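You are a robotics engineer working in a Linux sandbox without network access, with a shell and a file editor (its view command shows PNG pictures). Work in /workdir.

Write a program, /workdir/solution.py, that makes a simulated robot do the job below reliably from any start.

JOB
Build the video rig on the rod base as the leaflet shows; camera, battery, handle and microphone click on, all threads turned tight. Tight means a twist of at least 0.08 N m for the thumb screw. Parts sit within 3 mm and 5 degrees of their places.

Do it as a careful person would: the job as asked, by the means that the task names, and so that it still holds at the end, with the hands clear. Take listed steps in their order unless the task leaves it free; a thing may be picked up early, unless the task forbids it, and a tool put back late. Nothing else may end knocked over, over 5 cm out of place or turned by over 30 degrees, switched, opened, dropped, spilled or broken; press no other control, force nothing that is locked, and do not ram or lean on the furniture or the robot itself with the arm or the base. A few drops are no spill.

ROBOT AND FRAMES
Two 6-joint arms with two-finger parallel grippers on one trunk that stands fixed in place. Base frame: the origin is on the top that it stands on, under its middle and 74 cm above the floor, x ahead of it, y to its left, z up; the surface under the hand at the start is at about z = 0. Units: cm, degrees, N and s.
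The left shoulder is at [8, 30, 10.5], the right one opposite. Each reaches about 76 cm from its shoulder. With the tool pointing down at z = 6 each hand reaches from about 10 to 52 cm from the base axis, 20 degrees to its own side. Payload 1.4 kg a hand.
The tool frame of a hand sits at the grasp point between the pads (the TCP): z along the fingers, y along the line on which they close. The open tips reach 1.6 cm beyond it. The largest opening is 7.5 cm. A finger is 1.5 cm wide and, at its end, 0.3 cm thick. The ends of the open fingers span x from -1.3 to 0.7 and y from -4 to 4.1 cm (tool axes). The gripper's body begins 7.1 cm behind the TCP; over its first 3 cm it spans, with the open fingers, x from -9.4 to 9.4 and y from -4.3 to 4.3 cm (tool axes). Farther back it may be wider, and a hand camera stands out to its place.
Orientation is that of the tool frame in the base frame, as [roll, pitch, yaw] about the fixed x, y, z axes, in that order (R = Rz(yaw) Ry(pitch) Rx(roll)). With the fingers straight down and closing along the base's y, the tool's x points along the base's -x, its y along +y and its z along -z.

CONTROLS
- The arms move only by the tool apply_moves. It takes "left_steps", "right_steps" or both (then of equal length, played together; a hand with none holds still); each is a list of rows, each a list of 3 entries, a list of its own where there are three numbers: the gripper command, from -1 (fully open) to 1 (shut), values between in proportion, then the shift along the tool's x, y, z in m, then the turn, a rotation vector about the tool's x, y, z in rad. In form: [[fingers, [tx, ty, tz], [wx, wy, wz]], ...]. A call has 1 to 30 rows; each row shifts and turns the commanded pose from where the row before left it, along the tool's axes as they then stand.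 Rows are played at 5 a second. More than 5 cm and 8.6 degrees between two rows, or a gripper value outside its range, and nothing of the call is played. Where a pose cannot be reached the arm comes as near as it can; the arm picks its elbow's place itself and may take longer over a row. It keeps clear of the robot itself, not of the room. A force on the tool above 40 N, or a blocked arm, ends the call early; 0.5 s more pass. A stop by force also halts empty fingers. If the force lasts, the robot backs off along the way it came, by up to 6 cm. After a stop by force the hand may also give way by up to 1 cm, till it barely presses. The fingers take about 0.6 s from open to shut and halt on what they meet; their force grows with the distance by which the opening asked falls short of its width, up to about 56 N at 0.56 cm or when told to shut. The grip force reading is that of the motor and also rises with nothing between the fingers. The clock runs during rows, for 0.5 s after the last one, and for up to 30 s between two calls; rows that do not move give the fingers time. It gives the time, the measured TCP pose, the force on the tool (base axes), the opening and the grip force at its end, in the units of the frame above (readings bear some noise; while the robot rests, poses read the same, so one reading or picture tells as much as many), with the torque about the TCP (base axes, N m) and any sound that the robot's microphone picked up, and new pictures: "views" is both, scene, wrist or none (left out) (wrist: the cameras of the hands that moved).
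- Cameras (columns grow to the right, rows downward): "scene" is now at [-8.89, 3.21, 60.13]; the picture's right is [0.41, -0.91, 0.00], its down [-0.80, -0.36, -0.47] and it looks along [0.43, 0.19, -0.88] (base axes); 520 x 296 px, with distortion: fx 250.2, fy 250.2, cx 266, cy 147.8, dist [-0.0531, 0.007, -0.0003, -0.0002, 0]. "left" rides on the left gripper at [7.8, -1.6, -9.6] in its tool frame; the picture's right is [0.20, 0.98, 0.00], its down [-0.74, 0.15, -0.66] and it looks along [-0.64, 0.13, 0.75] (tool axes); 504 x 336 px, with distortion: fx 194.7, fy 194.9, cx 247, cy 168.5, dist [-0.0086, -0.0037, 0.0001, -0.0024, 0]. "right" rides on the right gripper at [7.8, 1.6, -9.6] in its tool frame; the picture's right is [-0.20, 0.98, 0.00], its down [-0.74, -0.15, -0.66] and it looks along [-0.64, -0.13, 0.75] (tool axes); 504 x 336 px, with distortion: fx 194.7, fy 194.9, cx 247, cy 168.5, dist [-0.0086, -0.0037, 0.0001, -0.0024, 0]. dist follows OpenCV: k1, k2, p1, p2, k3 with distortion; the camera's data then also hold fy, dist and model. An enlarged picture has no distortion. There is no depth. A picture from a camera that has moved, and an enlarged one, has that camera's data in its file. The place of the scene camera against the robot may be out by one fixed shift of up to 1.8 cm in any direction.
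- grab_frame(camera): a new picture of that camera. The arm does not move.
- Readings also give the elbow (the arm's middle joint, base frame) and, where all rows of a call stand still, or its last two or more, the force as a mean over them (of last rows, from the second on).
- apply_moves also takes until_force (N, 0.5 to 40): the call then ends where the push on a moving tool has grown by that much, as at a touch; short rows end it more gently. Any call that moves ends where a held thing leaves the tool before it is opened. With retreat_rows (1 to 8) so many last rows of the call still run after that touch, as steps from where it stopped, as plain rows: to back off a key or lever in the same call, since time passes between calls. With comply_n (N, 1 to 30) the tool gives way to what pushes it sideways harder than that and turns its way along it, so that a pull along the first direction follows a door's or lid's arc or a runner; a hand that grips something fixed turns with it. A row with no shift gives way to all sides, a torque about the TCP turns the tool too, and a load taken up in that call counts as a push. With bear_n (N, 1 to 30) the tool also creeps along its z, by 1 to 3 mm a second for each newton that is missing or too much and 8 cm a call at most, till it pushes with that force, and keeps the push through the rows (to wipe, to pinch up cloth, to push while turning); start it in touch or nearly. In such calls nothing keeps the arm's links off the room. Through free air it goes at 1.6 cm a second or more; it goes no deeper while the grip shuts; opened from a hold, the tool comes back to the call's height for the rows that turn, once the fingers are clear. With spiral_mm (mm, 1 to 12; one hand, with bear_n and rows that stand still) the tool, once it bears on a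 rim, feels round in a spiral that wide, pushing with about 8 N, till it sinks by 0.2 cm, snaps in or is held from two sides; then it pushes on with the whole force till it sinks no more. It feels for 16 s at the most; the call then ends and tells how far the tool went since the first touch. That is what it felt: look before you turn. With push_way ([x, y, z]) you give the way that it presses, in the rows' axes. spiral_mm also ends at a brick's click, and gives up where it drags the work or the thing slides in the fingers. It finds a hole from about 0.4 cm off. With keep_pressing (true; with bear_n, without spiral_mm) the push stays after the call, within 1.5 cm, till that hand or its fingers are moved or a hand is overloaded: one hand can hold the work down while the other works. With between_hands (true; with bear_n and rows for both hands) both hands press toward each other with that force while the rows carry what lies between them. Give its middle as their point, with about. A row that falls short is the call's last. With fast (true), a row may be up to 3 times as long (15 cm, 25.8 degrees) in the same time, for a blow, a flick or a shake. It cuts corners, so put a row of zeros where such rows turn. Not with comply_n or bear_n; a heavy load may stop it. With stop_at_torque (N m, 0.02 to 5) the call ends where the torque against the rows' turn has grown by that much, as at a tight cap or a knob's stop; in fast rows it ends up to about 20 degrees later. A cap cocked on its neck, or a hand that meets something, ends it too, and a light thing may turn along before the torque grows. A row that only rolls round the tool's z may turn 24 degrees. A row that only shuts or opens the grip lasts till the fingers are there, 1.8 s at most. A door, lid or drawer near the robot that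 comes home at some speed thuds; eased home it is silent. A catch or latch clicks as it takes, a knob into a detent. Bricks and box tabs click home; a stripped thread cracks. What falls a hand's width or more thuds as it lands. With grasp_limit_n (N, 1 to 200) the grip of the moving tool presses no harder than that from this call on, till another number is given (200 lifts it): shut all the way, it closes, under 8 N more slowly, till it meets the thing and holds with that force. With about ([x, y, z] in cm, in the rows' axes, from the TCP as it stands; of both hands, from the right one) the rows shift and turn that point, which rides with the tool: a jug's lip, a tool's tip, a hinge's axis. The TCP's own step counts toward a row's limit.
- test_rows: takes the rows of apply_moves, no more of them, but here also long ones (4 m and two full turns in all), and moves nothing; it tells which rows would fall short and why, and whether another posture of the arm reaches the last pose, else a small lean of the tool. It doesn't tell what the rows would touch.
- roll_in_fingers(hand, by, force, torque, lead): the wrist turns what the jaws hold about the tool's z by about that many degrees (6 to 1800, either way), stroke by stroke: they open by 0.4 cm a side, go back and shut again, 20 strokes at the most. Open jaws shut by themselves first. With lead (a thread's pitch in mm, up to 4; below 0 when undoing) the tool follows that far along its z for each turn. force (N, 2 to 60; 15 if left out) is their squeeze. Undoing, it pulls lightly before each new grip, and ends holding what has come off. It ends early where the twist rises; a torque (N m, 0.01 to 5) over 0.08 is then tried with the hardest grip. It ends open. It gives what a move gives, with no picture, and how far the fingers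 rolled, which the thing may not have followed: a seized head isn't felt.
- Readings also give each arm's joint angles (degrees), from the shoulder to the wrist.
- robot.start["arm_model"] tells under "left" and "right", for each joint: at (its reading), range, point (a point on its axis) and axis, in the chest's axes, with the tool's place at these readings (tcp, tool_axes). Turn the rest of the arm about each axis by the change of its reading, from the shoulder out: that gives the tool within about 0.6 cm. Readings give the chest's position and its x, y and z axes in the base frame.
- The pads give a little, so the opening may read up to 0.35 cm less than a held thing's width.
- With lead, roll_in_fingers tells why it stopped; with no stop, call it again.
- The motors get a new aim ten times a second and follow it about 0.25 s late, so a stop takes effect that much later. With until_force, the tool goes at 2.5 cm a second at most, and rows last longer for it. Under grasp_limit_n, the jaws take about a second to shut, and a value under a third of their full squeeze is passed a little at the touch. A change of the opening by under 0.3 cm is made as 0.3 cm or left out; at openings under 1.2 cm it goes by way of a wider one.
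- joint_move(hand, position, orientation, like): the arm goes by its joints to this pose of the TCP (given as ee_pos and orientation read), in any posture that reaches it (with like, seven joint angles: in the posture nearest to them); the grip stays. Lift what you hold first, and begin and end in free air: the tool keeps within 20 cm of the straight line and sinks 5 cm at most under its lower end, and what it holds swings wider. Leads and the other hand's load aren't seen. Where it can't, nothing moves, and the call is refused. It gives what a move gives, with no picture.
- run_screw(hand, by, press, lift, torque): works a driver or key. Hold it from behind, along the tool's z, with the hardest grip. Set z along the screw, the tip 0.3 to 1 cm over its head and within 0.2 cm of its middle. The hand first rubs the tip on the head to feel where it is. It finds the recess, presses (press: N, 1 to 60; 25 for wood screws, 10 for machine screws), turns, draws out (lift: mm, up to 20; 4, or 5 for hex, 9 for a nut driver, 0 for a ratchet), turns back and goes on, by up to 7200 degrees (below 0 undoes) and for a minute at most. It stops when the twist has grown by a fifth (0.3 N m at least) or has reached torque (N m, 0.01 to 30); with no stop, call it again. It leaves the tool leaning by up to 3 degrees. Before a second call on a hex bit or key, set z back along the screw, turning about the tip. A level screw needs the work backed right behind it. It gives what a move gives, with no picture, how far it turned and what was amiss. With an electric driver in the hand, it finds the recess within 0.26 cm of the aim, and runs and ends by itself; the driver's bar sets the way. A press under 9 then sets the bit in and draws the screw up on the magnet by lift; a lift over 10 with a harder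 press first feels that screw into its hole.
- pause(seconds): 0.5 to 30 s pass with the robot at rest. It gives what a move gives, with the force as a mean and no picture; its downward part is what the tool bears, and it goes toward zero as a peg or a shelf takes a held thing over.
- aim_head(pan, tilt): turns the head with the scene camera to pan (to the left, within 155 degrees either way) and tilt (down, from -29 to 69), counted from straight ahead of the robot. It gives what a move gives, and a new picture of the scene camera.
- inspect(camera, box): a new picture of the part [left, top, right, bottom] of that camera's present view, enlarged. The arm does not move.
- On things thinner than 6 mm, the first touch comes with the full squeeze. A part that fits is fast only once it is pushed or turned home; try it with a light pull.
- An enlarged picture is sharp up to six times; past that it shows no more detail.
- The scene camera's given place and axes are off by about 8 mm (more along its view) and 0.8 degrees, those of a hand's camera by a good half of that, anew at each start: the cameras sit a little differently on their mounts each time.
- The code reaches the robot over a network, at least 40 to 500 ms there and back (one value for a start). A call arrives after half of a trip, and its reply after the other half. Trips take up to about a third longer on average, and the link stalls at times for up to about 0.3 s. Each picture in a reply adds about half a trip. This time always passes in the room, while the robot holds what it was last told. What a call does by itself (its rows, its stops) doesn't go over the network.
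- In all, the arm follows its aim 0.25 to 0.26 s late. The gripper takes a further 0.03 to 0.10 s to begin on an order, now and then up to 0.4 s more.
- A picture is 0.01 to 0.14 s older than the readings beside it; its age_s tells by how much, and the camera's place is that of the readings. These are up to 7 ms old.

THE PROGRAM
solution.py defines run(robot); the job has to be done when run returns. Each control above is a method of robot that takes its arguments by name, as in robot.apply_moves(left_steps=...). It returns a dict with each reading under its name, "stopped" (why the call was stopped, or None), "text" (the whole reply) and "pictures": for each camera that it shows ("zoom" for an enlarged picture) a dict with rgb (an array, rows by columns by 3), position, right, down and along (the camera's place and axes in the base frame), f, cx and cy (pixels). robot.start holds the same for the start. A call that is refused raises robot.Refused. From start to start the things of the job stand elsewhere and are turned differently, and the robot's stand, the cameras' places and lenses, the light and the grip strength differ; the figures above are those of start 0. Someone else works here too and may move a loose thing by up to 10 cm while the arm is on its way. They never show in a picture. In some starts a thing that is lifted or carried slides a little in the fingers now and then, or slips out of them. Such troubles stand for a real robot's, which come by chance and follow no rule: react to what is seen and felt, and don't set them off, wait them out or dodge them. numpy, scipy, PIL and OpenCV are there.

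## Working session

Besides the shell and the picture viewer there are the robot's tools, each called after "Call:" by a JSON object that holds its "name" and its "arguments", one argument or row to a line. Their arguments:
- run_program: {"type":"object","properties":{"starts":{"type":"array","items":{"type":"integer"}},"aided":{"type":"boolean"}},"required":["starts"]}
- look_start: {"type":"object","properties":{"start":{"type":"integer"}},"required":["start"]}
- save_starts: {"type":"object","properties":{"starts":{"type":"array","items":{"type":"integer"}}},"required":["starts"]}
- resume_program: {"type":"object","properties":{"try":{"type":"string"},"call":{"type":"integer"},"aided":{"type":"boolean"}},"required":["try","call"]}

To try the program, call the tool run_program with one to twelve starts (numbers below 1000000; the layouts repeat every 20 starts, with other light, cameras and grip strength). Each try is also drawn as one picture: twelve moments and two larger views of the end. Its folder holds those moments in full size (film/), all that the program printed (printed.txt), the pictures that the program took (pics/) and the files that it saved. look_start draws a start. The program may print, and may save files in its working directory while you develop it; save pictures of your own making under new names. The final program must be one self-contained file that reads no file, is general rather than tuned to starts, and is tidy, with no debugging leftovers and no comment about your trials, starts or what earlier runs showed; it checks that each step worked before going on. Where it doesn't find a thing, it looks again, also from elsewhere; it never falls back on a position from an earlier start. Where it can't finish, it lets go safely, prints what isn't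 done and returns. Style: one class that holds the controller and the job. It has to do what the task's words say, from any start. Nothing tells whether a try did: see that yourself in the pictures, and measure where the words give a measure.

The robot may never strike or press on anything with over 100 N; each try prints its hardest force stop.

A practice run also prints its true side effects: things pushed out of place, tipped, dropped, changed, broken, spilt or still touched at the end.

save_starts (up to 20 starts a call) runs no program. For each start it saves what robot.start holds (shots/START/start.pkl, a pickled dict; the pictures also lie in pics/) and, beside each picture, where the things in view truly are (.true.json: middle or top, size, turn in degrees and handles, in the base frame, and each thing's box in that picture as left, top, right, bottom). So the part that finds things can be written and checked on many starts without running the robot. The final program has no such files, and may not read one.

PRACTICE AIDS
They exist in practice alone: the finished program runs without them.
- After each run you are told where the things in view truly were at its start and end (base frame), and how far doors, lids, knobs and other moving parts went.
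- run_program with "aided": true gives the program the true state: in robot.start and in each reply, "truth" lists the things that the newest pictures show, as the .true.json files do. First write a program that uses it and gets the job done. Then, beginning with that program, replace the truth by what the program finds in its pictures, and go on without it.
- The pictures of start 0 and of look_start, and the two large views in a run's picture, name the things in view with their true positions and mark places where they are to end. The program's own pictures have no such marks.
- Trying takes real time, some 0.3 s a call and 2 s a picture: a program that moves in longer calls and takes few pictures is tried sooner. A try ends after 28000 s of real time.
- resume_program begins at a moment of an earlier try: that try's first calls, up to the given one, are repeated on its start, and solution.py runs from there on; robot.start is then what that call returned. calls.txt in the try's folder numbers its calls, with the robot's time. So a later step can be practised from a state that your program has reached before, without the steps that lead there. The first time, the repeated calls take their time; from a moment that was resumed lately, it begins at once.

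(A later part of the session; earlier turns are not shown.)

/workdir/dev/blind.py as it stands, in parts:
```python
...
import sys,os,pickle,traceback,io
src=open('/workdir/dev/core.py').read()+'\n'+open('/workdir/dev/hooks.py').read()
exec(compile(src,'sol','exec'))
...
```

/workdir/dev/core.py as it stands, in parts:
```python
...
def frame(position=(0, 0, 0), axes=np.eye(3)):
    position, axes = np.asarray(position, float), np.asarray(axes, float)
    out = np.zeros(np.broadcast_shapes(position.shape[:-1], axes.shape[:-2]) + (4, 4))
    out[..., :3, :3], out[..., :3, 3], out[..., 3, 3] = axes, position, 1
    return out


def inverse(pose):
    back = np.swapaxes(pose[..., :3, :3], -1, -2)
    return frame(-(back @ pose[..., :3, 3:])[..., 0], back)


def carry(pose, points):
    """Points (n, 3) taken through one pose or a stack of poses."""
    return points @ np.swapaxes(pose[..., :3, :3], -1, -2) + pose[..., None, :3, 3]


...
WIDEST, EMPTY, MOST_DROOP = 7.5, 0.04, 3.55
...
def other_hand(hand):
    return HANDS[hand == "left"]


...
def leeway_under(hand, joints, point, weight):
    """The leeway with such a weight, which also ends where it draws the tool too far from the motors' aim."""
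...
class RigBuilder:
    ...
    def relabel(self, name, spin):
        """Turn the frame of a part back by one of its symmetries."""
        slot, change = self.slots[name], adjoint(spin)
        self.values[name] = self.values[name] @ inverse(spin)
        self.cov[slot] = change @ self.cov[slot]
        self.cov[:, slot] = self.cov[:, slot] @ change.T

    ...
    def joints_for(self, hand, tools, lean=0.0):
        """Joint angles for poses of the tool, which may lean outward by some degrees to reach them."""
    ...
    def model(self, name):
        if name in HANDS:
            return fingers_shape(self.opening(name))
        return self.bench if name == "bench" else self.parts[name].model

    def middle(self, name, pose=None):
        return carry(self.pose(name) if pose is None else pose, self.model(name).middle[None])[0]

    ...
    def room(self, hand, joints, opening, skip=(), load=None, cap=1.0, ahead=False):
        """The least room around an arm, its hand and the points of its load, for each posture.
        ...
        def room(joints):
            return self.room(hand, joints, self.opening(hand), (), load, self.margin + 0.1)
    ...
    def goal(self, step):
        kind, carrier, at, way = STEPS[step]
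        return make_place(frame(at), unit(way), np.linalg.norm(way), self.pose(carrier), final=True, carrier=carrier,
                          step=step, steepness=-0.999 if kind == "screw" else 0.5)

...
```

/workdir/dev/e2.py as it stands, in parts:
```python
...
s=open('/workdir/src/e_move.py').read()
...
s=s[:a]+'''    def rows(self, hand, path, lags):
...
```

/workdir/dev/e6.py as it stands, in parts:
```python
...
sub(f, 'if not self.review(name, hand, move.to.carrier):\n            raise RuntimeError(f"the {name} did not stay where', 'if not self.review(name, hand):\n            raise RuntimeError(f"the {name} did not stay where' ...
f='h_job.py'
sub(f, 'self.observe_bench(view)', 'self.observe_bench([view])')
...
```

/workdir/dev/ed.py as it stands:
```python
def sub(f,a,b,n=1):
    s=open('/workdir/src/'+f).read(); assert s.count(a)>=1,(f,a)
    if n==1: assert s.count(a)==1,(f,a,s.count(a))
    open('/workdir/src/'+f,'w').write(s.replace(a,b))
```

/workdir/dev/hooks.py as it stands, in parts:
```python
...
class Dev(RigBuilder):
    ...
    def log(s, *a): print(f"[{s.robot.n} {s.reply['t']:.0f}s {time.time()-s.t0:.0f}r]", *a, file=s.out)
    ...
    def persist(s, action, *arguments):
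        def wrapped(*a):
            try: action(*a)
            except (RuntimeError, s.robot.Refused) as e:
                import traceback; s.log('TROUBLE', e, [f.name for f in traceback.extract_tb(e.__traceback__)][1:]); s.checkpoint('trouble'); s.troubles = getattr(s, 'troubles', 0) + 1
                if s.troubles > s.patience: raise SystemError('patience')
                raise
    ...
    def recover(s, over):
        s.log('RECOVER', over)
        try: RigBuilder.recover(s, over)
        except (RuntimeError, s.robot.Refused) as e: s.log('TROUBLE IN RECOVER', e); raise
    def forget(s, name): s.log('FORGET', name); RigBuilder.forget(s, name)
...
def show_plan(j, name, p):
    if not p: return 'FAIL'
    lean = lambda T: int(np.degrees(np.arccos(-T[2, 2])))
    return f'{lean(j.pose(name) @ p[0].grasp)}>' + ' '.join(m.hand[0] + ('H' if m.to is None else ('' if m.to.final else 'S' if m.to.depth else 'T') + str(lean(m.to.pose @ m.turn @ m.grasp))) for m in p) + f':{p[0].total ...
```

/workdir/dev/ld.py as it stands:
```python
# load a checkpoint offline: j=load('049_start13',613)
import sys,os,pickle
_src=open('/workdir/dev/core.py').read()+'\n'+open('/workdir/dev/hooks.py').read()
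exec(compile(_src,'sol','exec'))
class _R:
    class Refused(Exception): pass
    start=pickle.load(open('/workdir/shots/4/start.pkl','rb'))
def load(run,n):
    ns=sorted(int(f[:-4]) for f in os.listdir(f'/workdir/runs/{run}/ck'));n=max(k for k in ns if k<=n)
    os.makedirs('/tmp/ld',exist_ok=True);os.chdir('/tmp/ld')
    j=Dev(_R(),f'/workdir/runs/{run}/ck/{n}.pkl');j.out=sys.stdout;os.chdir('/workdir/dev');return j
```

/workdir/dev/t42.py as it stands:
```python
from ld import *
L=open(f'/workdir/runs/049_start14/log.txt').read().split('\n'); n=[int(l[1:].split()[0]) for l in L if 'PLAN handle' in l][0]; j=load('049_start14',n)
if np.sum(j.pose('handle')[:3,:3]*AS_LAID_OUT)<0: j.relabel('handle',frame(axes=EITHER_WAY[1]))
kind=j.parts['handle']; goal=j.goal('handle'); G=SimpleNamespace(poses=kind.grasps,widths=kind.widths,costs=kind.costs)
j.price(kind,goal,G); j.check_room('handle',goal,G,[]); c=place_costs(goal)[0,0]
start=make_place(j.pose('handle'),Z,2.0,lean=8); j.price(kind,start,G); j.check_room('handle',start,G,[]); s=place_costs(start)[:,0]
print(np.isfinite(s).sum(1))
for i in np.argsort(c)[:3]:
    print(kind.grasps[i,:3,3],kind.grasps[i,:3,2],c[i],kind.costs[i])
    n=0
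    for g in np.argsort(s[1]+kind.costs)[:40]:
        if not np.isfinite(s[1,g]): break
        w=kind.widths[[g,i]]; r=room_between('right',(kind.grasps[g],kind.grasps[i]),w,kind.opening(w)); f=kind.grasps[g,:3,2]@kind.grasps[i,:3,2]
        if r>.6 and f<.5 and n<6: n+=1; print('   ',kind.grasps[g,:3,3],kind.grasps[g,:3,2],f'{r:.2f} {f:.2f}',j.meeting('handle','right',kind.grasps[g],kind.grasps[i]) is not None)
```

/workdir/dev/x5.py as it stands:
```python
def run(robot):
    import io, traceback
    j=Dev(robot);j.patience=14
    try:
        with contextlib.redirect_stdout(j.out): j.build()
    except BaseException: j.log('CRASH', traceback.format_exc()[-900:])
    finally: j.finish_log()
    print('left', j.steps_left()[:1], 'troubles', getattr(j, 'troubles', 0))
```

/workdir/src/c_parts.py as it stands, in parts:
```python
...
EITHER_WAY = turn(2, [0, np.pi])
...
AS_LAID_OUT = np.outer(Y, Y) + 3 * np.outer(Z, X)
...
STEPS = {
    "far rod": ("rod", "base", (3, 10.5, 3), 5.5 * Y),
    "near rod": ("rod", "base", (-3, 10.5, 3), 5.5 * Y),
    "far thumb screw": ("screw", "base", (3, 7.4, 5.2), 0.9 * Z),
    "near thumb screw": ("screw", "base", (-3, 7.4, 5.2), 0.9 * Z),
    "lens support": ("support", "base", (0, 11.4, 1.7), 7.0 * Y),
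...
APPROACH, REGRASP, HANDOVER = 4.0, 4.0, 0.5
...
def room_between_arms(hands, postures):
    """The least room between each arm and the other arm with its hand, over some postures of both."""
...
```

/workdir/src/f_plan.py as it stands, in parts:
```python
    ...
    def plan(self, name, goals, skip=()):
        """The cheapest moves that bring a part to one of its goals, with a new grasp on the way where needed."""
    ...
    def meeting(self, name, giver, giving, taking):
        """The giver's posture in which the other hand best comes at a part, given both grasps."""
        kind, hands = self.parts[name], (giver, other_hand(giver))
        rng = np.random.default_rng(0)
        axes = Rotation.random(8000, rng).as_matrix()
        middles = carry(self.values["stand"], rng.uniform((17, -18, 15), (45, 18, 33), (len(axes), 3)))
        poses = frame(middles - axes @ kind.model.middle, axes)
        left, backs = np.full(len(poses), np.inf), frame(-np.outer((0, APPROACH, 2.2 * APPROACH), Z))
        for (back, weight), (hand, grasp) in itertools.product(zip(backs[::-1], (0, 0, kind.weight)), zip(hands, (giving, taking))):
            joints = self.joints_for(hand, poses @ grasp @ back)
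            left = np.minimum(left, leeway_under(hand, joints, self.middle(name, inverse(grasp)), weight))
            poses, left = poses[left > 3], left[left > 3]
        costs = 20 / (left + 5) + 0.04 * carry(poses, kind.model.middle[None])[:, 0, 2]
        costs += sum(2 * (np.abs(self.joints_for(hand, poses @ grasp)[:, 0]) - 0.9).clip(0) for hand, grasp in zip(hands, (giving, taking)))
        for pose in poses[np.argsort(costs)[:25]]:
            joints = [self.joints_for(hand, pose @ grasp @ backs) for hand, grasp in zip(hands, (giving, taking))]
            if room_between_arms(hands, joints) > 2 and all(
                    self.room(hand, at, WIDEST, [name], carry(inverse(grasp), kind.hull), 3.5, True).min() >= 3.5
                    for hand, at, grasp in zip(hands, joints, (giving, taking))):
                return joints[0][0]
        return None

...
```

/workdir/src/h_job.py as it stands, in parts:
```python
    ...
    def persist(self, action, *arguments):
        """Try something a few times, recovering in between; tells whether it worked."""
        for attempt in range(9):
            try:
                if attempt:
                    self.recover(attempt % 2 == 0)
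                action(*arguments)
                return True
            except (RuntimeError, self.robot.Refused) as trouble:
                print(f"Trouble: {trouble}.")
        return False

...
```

```bash
cd /workdir/dev; cat >> t42.py <<'EOF'
import time
def stats(giver,giving,taking,N):
    self=j;name='handle'; hands=(giver,other_hand(giver)); rng=np.random.default_rng(0)
    axes = Rotation.random(N, rng).as_matrix()
    middles = carry(self.values["stand"], rng.uniform((17, -18, 15), (45, 18, 33), (len(axes), 3)))
    poses = frame(middles - axes @ kind.model.middle, axes)
    left, backs = np.full(len(poses), np.inf), frame(-np.outer((0, APPROACH, 2.2 * APPROACH), Z))
    for (back, weight), (hand, grasp) in itertools.product(zip(backs[::-1], (0, 0, kind.weight)), zip(hands, (giving, taking))):
        joints = self.joints_for(hand, poses @ grasp @ back)
        left = np.minimum(left, leeway_under(hand, joints, self.middle(name, inverse(grasp)), weight))
        poses, left = poses[left > 3], left[left > 3]
    costs = 20 / (left + 5) + 0.04 * carry(poses, kind.model.middle[None])[:, 0, 2]
    costs += sum(2 * (np.abs(self.joints_for(hand, poses @ grasp)[:, 0]) - 0.9).clip(0) for hand, grasp in zip(hands, (giving, taking)))
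    print(N,len(poses))
    for pose in poses[np.argsort(costs)[:8]]:
        joints = [self.joints_for(hand, pose @ grasp @ backs) for hand, grasp in zip(hands, (giving, taking))]
        print('  ',carry(inverse(j.values['stand']),pose[None,:3,3])[0].round(),round(room_between_arms(hands, joints),1),[round(float(self.room(hand, at, WIDEST, [name], carry(inverse(grasp), kind.hull), 3.5, True).min()),1) for hand, at, grasp in zip(hands, joints, (giving, taking))])
i=np.argsort(c)[0]; g=np.argsort(s[1]+kind.costs)[0]
stats('right',kind.grasps[g],kind.grasps[i],8000); stats('right',kind.grasps[g],kind.grasps[i],40000)
EOF
python3 t42.py | tail -18
```

```text
    [ 0.71 -3.55  3.8 ] [-0.79  0.61  0.  ] 4.34 -0.92 True
    [ 0.64 -3.64  3.8 ] [-0.71  0.71  0.  ] 4.47 -0.87 True
[0.   4.64 4.44] [ 0.   -0.71 -0.71] inf 2.95
    [ 0.87 -3.23  3.8 ] [-0.97  0.26  0.  ] 3.67 -0.18 True
    [ 0.83 -3.34  3.8 ] [-0.92  0.38  0.  ] 4.23 -0.27 True
    [ 0.78 -3.45  3.8 ] [-0.87  0.5   0.  ] 4.71 -0.35 True
    [ 0.71 -3.55  3.8 ] [-0.79  0.61  0.  ] 5.09 -0.43 True
    [ 0.64 -3.64  3.8 ] [-0.71  0.71  0.  ] 5.39 -0.50 True
8000 1
   [20. -2. 15.] 9.2 [-0.6, -2.2]
40000 7
   [32. -1. 15.] 9.2 [0.3, 3.5]
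   [27.  0. 15.] 9.2 [1.8, 3.5]
   [41.  6. 16.] 9.3 [3.5, 3.5]
   [30.  1. 18.] 9.2 [-1.1, -0.3]
   [25. -2. 20.] 9.2 [3.5, 3.5]
   [23. -5. 14.] 9.1 [1.1, 2.3]
   [30.  2. 22.] 9.3 [3.5, 3.5]
```

```bash
cd /workdir/dev; python3 - <<'EOF'
from ed import sub
s=open('/workdir/src/f_plan.py').read()
a=s.index("        rng = np.random.default_rng(0)\n        axes = Rotation.random(8000")
b=s.index("        costs = 20 / (left + 5)")
new='''        rng, backs = np.random.default_rng(0), frame(-np.outer((0, APPROACH, 2.2 * APPROACH), Z))
        low, high = carry(self.values["stand"], np.array([(17, -18, 15), (45, 18, 33)]))

        def reachable(middles, axes, least):
            poses, left = frame(middles - axes @ kind.model.middle, axes), np.full(len(axes), np.inf)
            for (back, weight), (hand, grasp) in itertools.product(zip(backs[::-1], (0, 0, kind.weight)), zip(hands, (giving, taking))):
                joints = self.joints_for(hand, poses @ grasp @ back)
                left = np.minimum(left, leeway_under(hand, joints, self.middle(name, inverse(grasp)), weight))
                poses, left = poses[left > least], left[left > least]
            return poses, left
        poses, left = reachable(rng.uniform(low, high, (8000, 3)), Rotation.random(8000, rng).as_matrix(), -8)
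        if 0 < len(poses) and np.sum(left > 3) < 40:
            poses = np.resize(poses[np.argsort(-left)[:40]], (2000, 4, 4))
            poses, left = reachable((carry(poses, kind.model.middle[None])[:, 0] + rng.normal(0, 5, (2000, 3))).clip(low, high),
                                    poses[:, :3, :3] @ Rotation.from_rotvec(rng.normal(0, 0.15, (2000, 3))).as_matrix(), 3)
        poses, left = poses[left > 3], left[left > 3]
'''
open('/workdir/src/f_plan.py','w').write(s[:a]+new+s[b:])
EOF
python3 build.py x5.py; cat > t42.py <<'EOF'
from ld import *
L=open(f'/workdir/runs/049_start14/log.txt').read().split('\n'); n=[int(l[1:].split()[0]) for l in L if 'PLAN handle' in l][0]; j=load('049_start14',n)
if np.sum(j.pose('handle')[:3,:3]*AS_LAID_OUT)<0: j.relabel('handle',frame(axes=EITHER_WAY[1]))
j.plan('handle',[j.goal('handle')])
import glob,io
for run in sorted(glob.glob('/workdir/runs/049_start*')):
    run=run.split('/')[-1]; L=open(f'/workdir/runs/{run}/log.txt').read().split('\n'); out=run
    for name in ('camera','hood','microphone'):
        ls=[l for l in L if 'PLAN '+name in l]
        if not ls: continue
        j=load(run,int(ls[0][1:].split()[0])); j.out=io.StringIO()
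        if j.parents[name]!='bench' or STEPS[name][1] not in j.placed and name=='microphone': continue
        t=time.time(); out+=f" | {show_plan(j,name,j.plan(name,[j.goal(name)]))} {time.time()-t:.0f}s"
    print(out,flush=True)
EOF
python3 t42.py; python3 fin.py 049 | tail -11
```

```text
[1135 2993s 6r] PLAN handle 0.3s 37>rH l52:6.2
049_start1 | 30>rH l15:3.6 1s | 6>lT7 l14:2.1 1s | 8>rH l52:5.5 4s
049_start10 | 40>rH l22:3.7 0s | 52>lH r52:6.8 0s
049_start12 | 43>lT46 lH r45:8.2 3s | 7>l7:1.3 0s | 39>rH l33:3.6 1s
049_start13 | 30>rH l15:3.6 0s | 22>l22:0.4 0s
049_start14 | 35>rH l45:5.5 0s | 66>rH l52:3.3 0s | 7>rH l79:4.6 1s
049_start15 | 15>rH l22:4.0 1s | 21>l22:0.4 0s | 15>rH l64:4.4 1s
049_start16 | 45>lH r52:3.6 1s | 14>l14:1.0 0s | 45>rH l33:4.0 2s
049_start17 | 16>rH l22:4.0 1s | 21>l22:0.4 0s | 17>lH r46:4.8 2s
049_start18 | 29>l29:0.5 0s
049_start19 | 41>rH l7:3.3 0s | 14>l14:0.5 0s | 44>rH l33:3.6 2s
049_start3 | 41>rH l15:3.4 0s | 22>l22:0.5 0s | 11>rH l79:4.5 1s
049_start7 | 30>rH l37:4.0 1s | 51>lH r59:3.6 1s | 14>rH l63:4.7 1s
t7 base[30.0, -18.0] -90.0 | rigmic [0.  1.2 0.6]
rig rod [ 0.02  0.02 -0.1 ] [0.04 0.04 0.  ]
lens support [ 0.01 -0.    0.  ] [0.03 0.05 0.  ]
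matte box hood [0.1  0.02 0.  ] [0.07 0.04 0.  ]
orange filter slide [0.14 0.04 0.  ] [0.07 0.05 0.  ]
green filter slide [0.16 0.06 0.  ] [0.08 0.07 0.  ]
thumb screw [ 0.01 -0.01  0.  ] [0.03 0.02 0.  ]
box camera [ 0.01 -0.    0.  ] [0.03 0.   0.  ]
block battery [ 0. -0.  0.] [0. 0. 0.]
top handle [ 0. -0.  0.] [0. 0. 0.]
rig microphone [0.   0.14 0.08] [0.   0.37 0.19]
```

```bash
cd /workdir/dev; python3 - <<'EOF'
import pickle,glob,numpy as np
for run in sorted(glob.glob('/workdir/runs/049_*'))+sorted(glob.glob('/workdir/runs/047_*'))[:6]:
    C=pickle.load(open(run+'/calls.pkl','rb')); seq=[]; base=None; last={}
    for c in C:
        for t in c[3].get('truth') or []:
            if 'centre' not in t: continue
            last[t['name']]=t
            if t['name']=='matte box hood' and 'rod base' in last:
                b=last['rod base']['centre']; d=np.round(np.subtract(t['centre'],[b[0],b[1],0])-[0,16.9,6.8],1)+0
                if np.abs(d).max()<.5:
                    e=(*d.tolist(),t['yaw'],t['tilt'])
                    if not seq or seq[-1][1]!=e: seq.append((c[0],e))
    hand=[l.split()[5] for l in open(run+'/log.txt') if 'PUT hood' in l][-1:]
    g=last['green filter slide']
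    print(run[-11:],hand,last['rod base']['centre'][:2],last['rod base']['yaw'],' '.join(f"{n}:{e[0]},{e[1]},{e[2]}/{e[3]:.0f}/{e[4]}" for n,e in seq[-4:]),'G',g['centre'],g['yaw'],g['tilt'])
print(last['matte box hood'])
EOF
```

```text
/049_start1 ['left'] [30.0, 7.0] -90.0 669:0.0,0.2,0.1/-90/1 672:0.0,-0.1,0.1/-91/1 677:0.0,0.0,0.0/-90/1 718:0.1,0.0,0.0/-90/1 G [30.2, 21.6, 9.3] -90.0 1
049_start10 ['left'] [30.0, -18.0] -90.0  G [43.0, -2.8, 5.8] -90.0 0
049_start12 ['left'] [30.0, 2.0] -90.0 708:0.0,-0.1,0.0/-90/1 752:0.0,0.0,0.0/-90/1 753:0.0,-0.1,0.0/-90/1 804:0.0,0.0,0.0/-90/1 G [30.1, 16.5, 9.3] -90.0 1
049_start13 ['left'] [30.0, 2.0] -90.0 727:0.0,0.1,0.1/-90/1 730:0.0,-0.1,0.1/-90/1 733:0.0,-0.1,0.1/-90/0 735:0.0,0.0,0.0/-90/1 G [30.0, 16.6, 9.3] -90.0 1
049_start14 ['left'] [30.0, -28.0] -90.0 820:0.2,-0.1,0.1/-91/0 821:0.2,-0.1,0.1/-90/0 822:0.2,-0.1,0.0/-90/1 861:0.2,0.0,0.0/-90/1 G [30.3, -13.3, 9.3] -90.0 1
049_start15 ['left'] [30.0, -3.0] -90.0 660:0.1,0.1,0.1/-90/1 663:0.1,0.0,0.1/-91/1 666:0.1,-0.1,0.1/-91/1 671:0.1,0.0,0.0/-90/1 G [30.1, 11.7, 9.3] -90.0 1
049_start16 ['left'] [30.0, 7.0] -90.0 619:-0.1,-0.1,0.1/-90/0 621:0.0,0.0,0.0/-90/1 661:0.1,0.0,0.0/-90/1 1020:0.1,0.1,0.0/-90/1 G [30.2, 21.7, 9.3] -90.0 1
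049_start17 ['left'] [30.0, -3.0] -90.0 711:0.1,0.0,0.0/-90/1 712:0.1,0.1,0.0/-90/1 713:0.1,0.0,0.0/-90/1 878:0.1,0.1,0.0/-90/1 G [30.1, 11.7, 9.3] -90.0 1
049_start18 ['right'] [30.0, -18.0] -90.0  G [43.0, -2.8, 5.8] -90.0 0
049_start19 ['left'] [30.0, 2.0] -90.0 716:0.2,0.0,0.0/-90/1 717:0.1,0.0,0.0/-90/1 719:0.1,0.0,0.0/-91/1 720:0.2,0.0,0.0/-90/1 G [30.2, 16.6, 9.3] -90.0 1
/049_start3 ['left'] [30.0, -8.0] -90.0 597:0.1,0.2,0.1/-90/0 598:0.1,0.0,0.1/-90/0 601:0.1,-0.1,0.1/-90/0 606:0.1,0.0,0.0/-90/1 G [30.2, 6.7, 9.3] -90.0 1
/049_start7 ['right'] [30.0, -18.0] -90.0 841:-0.1,-0.1,0.1/-90/1 843:-0.1,-0.1,0.0/-90/1 860:0.0,-0.1,0.0/-90/1 862:0.0,0.0,0.0/-90/1 G [30.0, -3.3, 9.3] -90.0 1
/047_start0 ['left'] [25.0, 7.0] -90.0 1122:0.1,0.2,0.0/-92/0 1123:0.1,0.2,0.0/-92/1 1140:0.1,0.2,0.0/-92/0 1142:0.1,0.2,0.0/-92/1 G [25.2, 21.9, 9.3] -92.0 1
/047_start1 [] [30.0, 7.0] -90.0  G [43.0, 22.2, 5.8] -90.0 0
047_start10 [] [30.0, -18.0] -90.0  G [43.0, -2.8, 5.8] -90.0 0
047_start11 ['right'] [30.0, -8.1] -90.0 1006:0.2,0.0,0.0/-91/1 1007:0.1,0.0,0.0/-91/1 1010:0.2,0.0,0.0/-91/1 1230:0.2,0.1,0.0/-91/1 G [30.2, 6.6, 9.3] -91.0 1
047_start12 ['right'] [31.0, 2.3] -95.0  G [43.2, 17.5, 5.8] -90.0 4
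/047_start2 ['left'] [30.0, 7.0] -90.0 663:0.0,0.0,0.0/-90/1 700:0.0,-0.1,0.0/-90/1 702:0.1,-0.1,0.0/-90/1 813:0.1,0.0,0.0/-90/1 G [30.0, 21.7, 9.3] -90.0 1
{'name': 'matte box hood', 'centre': [30.1, 23.9, 6.8], 'size': [6.4, 10.8, 10.6], 'yaw': -90.0, 'tilt': 1, 'foot_top_z': [1.5, 12.2]}
```

```bash
cd /workdir/dev; python3 - <<'EOF'
from ed import sub
sub('h_job.py','''            except (RuntimeError, self.robot.Refused) as trouble:''','''            except (RuntimeError, ValueError, LookupError, self.robot.Refused) as trouble:''')
s=open('hooks.py').read()
s=s.replace("""            except (RuntimeError, s.robot.Refused) as e:
                import traceback; s.log('TROUBLE', e,""","""            except (RuntimeError, ValueError, LookupError, s.robot.Refused) as e:
                import traceback; s.log('TROUBLE', '' if isinstance(e, RuntimeError) else 'BUG ' + traceback.format_exc()[-400:], e,""")
s=s.replace("except (RuntimeError, s.robot.Refused) as e: s.log('TROUBLE IN RECOVER', e); raise","except (RuntimeError, ValueError, LookupError, s.robot.Refused) as e: s.log('TROUBLE IN RECOVER', repr(e)); raise")
open('hooks.py','w').write(s)
EOF
python3 build.py x5.py; (timeout 560 python3 t25.py 0 2 4 6 > /tmp/a0.txt 2>&1 &); timeout 560 python3 t25.py 1 3 5 8 9 > /tmp/a1.txt 2>&1; sleep 5; cat /tmp/a0.txt /tmp/a1.txt | cut -c1-420; cat blind.py | head -40
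```

```text
== 017_start0 [25.  7.] []  rod1:l4>0 rod2:l7>7 thu2:l6 thu2:rH91>S30 thu2:l0>0 thu1:l25 thu1:rH63>S22 thu1:l0>0 hoo:l22>A22 len:l5>7 cam:r12 cam:lH26>15 hoo:l22>22 gre:l30>30 ora:l30>30 bat:r15>75 han:r43 han:lH55>44 mic:l9 mic:rH93>79 [88s]
== 018_start2 [30.  7.] []  rod2:l6>7 rod1:l7>7 thu2:l14 thu2:rH88>S37 thu2:l0>0 thu1:r27>T30 thu1:r7 thu1:lH77>0 len:l7>7 cam:r14 cam:lH26>15 hoo:l23>22 gre:l30>30 ora:l30>30 bat:r46 bat:lH81>30 han:l42 han:rH67>44 mic:l30 mic:rH81>33 [111s]
== 019_start4 [30.  2.] []  rod1:l7>A7 rod2:l1>15 rod1:l7>7 thu1:r10 thu1:lH90>0 thu2:l14 thu2:rH82>S37 thu2:l0>0 len:l0>0 cam:l33 cam:rH89>15 hoo:r66 hoo:lH62>52 gre:l30>30 ora:l30>30 bat:r8>82 han:r18 han:lH40>37 mic:r47 mic:lH94>33 [91s]
== 019_start6 [30. -8.] []  rod2:l7>7 len:l7>A7 rod1:l1>30 thu1:r19 thu1:lH85>0 thu2:r26 thu2:lH56>0 len:l7>7 cam:r30 cam:lH33>T15 cam:l22>22 hoo:l13>15 gre:l30>30 ora:l30>30 bat:r36 bat:lH86>37 han:r44 han:lH54>44 mic:r8 mic:lH101>79 [74s]
== 019_start1 [30.  7.] []  rod2:l1>0 len:l7>A7 rod1:l3>0 thu1:r20 thu1:lH52>0 thu2:l8 thu2:rH96>S37 thu2:l0>0 len:l7>7 cam:r30 cam:lH41>15 hoo:l6>T7 hoo:l15>15 gre:l30>30 ora:l30>30 bat:r35 bat:lH83>30 han:r37>37 mic:l8 mic:rH46>46 [88s]
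== 019_start3 [30. -8.] []  len:l15>A15 rod1:l7>7 rod2:l7>16 thu1:l25 thu1:rH56>0 thu2:r11 thu2:lH65>0 len:l15>15 cam:r40 cam:lH66>15 hoo:l22>22 gre:l30>30 ora:l30>30 bat:r31>60 han:r44 han:lH54>44 mic:r13 mic:lH101>79 [79s]
== 019_start5 [30. 12.] []  rod1:l9>7 len:l15>A15 rod2:l7>7 thu2:r16 thu2:lH79>0 thu1:l5>T0 thu1:r7 thu1:lH77>0 len:l15>15 cam:l55>T69 cam:r30>30 hoo:l7>7 gre:l30>30 ora:l30>30 bat:r37 bat:lH83>30 han:r37>37 mic:l30 mic:rH92>52 [109s]
== 019_start8 [30. -8.] []  len:r22>A22 rod1:r21>21 rod2:l0>30 thu1:r12 thu1:lH90>0 thu2:r5 thu2:lH90>0 len:r15>15 cam:r30 cam:lH41>15 hoo:l7>T7 hoo:l30>30 gre:l30>30 ora:l30>30 bat:r21 bat:lH86>37 han:r30>30 mic:r11 mic:lH106>90 [79s]
== 019_start9 [30. -8.] []  rod1:l1>15 rod2:l8>16 thu1:l23 thu1:rH81>0 thu2:l22 thu2:rH53>0 len:l3>0 cam:r16 cam:lH26>15 hoo:l1>T0 hoo:r52>52 gre:l30>30 ora:l30>30 bat:r30 bat:lH86>37 han:r43 han:lH54>44 mic:r40>33 [52s]
# a stand-in robot with ideal motions and grey pictures, to walk the code's paths for exceptions
import sys,os,pickle,traceback,io
src=open('/workdir/dev/core.py').read()+'\n'+open('/workdir/dev/hooks.py').read()
exec(compile(src,'sol','exec'))
class Blind:
    class Refused(Exception): pass
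    def __init__(s,run,n):
        s.start=pickle.load(open('/workdir/shots/4/start.pkl','rb'))
        c=pickle.load(open(f'/workdir/runs/{run}/calls.pkl','rb'))
        s.r=dict([r for k,_,_,r in c if k<=n and 'left_ee_pos' in r][-1]);s.r.pop('truth',None);s.r.pop('heard',None);s.j=None;s.w=None
    def pic(s,camera):
        p=dict(s.start['pictures'][camera]);p['rgb']=np.full(np.shape(p['rgb']),120,np.uint8);return p
    def grab_frame(s,camera): return dict(stopped=None,text='',pictures={camera:s.pic(camera)})
    def inspect(s,camera,box): return dict(stopped=None,text='',pictures={'zoom':s.pic(camera)})
    def roll_in_fingers(s,**k): return dict(s.r,stopped='rose to the torque')
    def apply_moves(s,left_steps=None,right_steps=None,**k):
        j=s.j;s.r=dict(s.r,stopped=None,text='',t=s.r['t']+1)
        for h,rows in zip(HANDS,(left_steps,right_steps)):
            if not rows: continue
            T=skeleton(h,j.aims[h])[2]
            for g,t,w in rows: T=T@from_twist(np.r_[100*np.array(t),w])
            q=solve_arm(h,T);q=q+torques(h,q,*j.burden(h))/STIFFNESS;T=skeleton(h,q)[2]
            a=q.copy();a[[0,4,5]]*=-SIDE[h];a[4]+=np.pi/2
            s.r[h+'_joint angles']=np.degrees(np.insert(a,2,0)).tolist();s.r[h+'_ee_pos']=T[:3,3].tolist();s.r[h+'_orientation']=Rotation.from_matrix(T[:3,:3]).as_euler('xyz',degrees=True).tolist()
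            s.r[h+'_grip_width']=(1-g)/2*7.5 if g<1 else (j.doing[1].width-.1 if j.doing[1] else 0)
        return s.r
run,n,mode=sys.argv[1],int(sys.argv[2]),sys.argv[3]
os.makedirs('/tmp/blind'+mode,exist_ok=True);os.chdir('/tmp/blind'+mode)
r=Blind(run,n)
class J(Dev):
    def prepare(s): pass
    def checkpoint(s,tag): s.log('CK',tag) if tag else None
    def report(s,*a,**k): pass
    if mode!='blind':
        def follow(s,views,name,slips,least=.6): return mode=='see' or s.rng.uniform()>.12
        def match(s,view,name,*a): return True
        def observe(s,*a): return None
        def push(s,*a): s.snaps=list(PRESS_POINTS).index(s.doing[0])+1
j=J(r,f'/workdir/runs/{run}/ck/{n}.pkl');r.j=j
for m in j.entered.values(): m.to.aside=np.zeros(3)
```

```bash
cd /workdir; ls; wc -l src/*.py; ls runs | tail -20; ls dev
```

```text
dev
pics
runs
shots
solution.py
src
src_045
start0
   498 src/a_geo.py
   182 src/b_arm.py
   307 src/c_parts.py
   486 src/d_belief.py
   225 src/e_move.py
   209 src/f_plan.py
   343 src/g_hands.py
   274 src/h_job.py
  2524 total
048_start14
048_start15
048_start16
048_start17
048_start18
048_start19
048_start3
048_start7
049_start1
049_start10
049_start12
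049_start13
049_start14
049_start15
049_start16
049_start17
049_start18
049_start19
049_start3
049_start7
__pycache__
arm.pkl
blind.py
boot.py
boot2.py
build.py
core.py
core047.py
db.pkl
dt.sh
e1.py
e2.py
e3.py
e4.py
e5.py
e6.py
ed.py
fin.py
fit.py
geo.py
hooks.py
hooks047.py
hv.pkl
ib.py
idset
k2.py
kin.py
lay.py
ld.py
leaf.pkl
lg.sh
mkset.py
models.py
mont.py
ov.py
pp.py
replay.py
sm.sh
snaps.py
st.py
t10.py
t11.py
t12.py
t13.py
t14.py
t15.py
t16.py
t17.py
t18.py
t19.py
t2.py
t20.py
t21.py
t22.py
t23.py
t24.py
t25.py
t26.py
t27.py
t28.py
t29.py
t3.py
t30.py
t31.py
t32.py
t33.py
t34.py
t35.py
t36.py
t37.py
t38.py
t39.py
t4.py
t40.py
t41.py
t42.py
t43.py
t44.py
t45.py
t46.py
t47.py
t48.py
t49.py
t5.py
t50.py
t51.py
t6.py
t7.py
t8.py
t9.py
viz.py
vset.pkl
vt.py
x1.py
x2.py
x3.py
x4.py
x5.py
```

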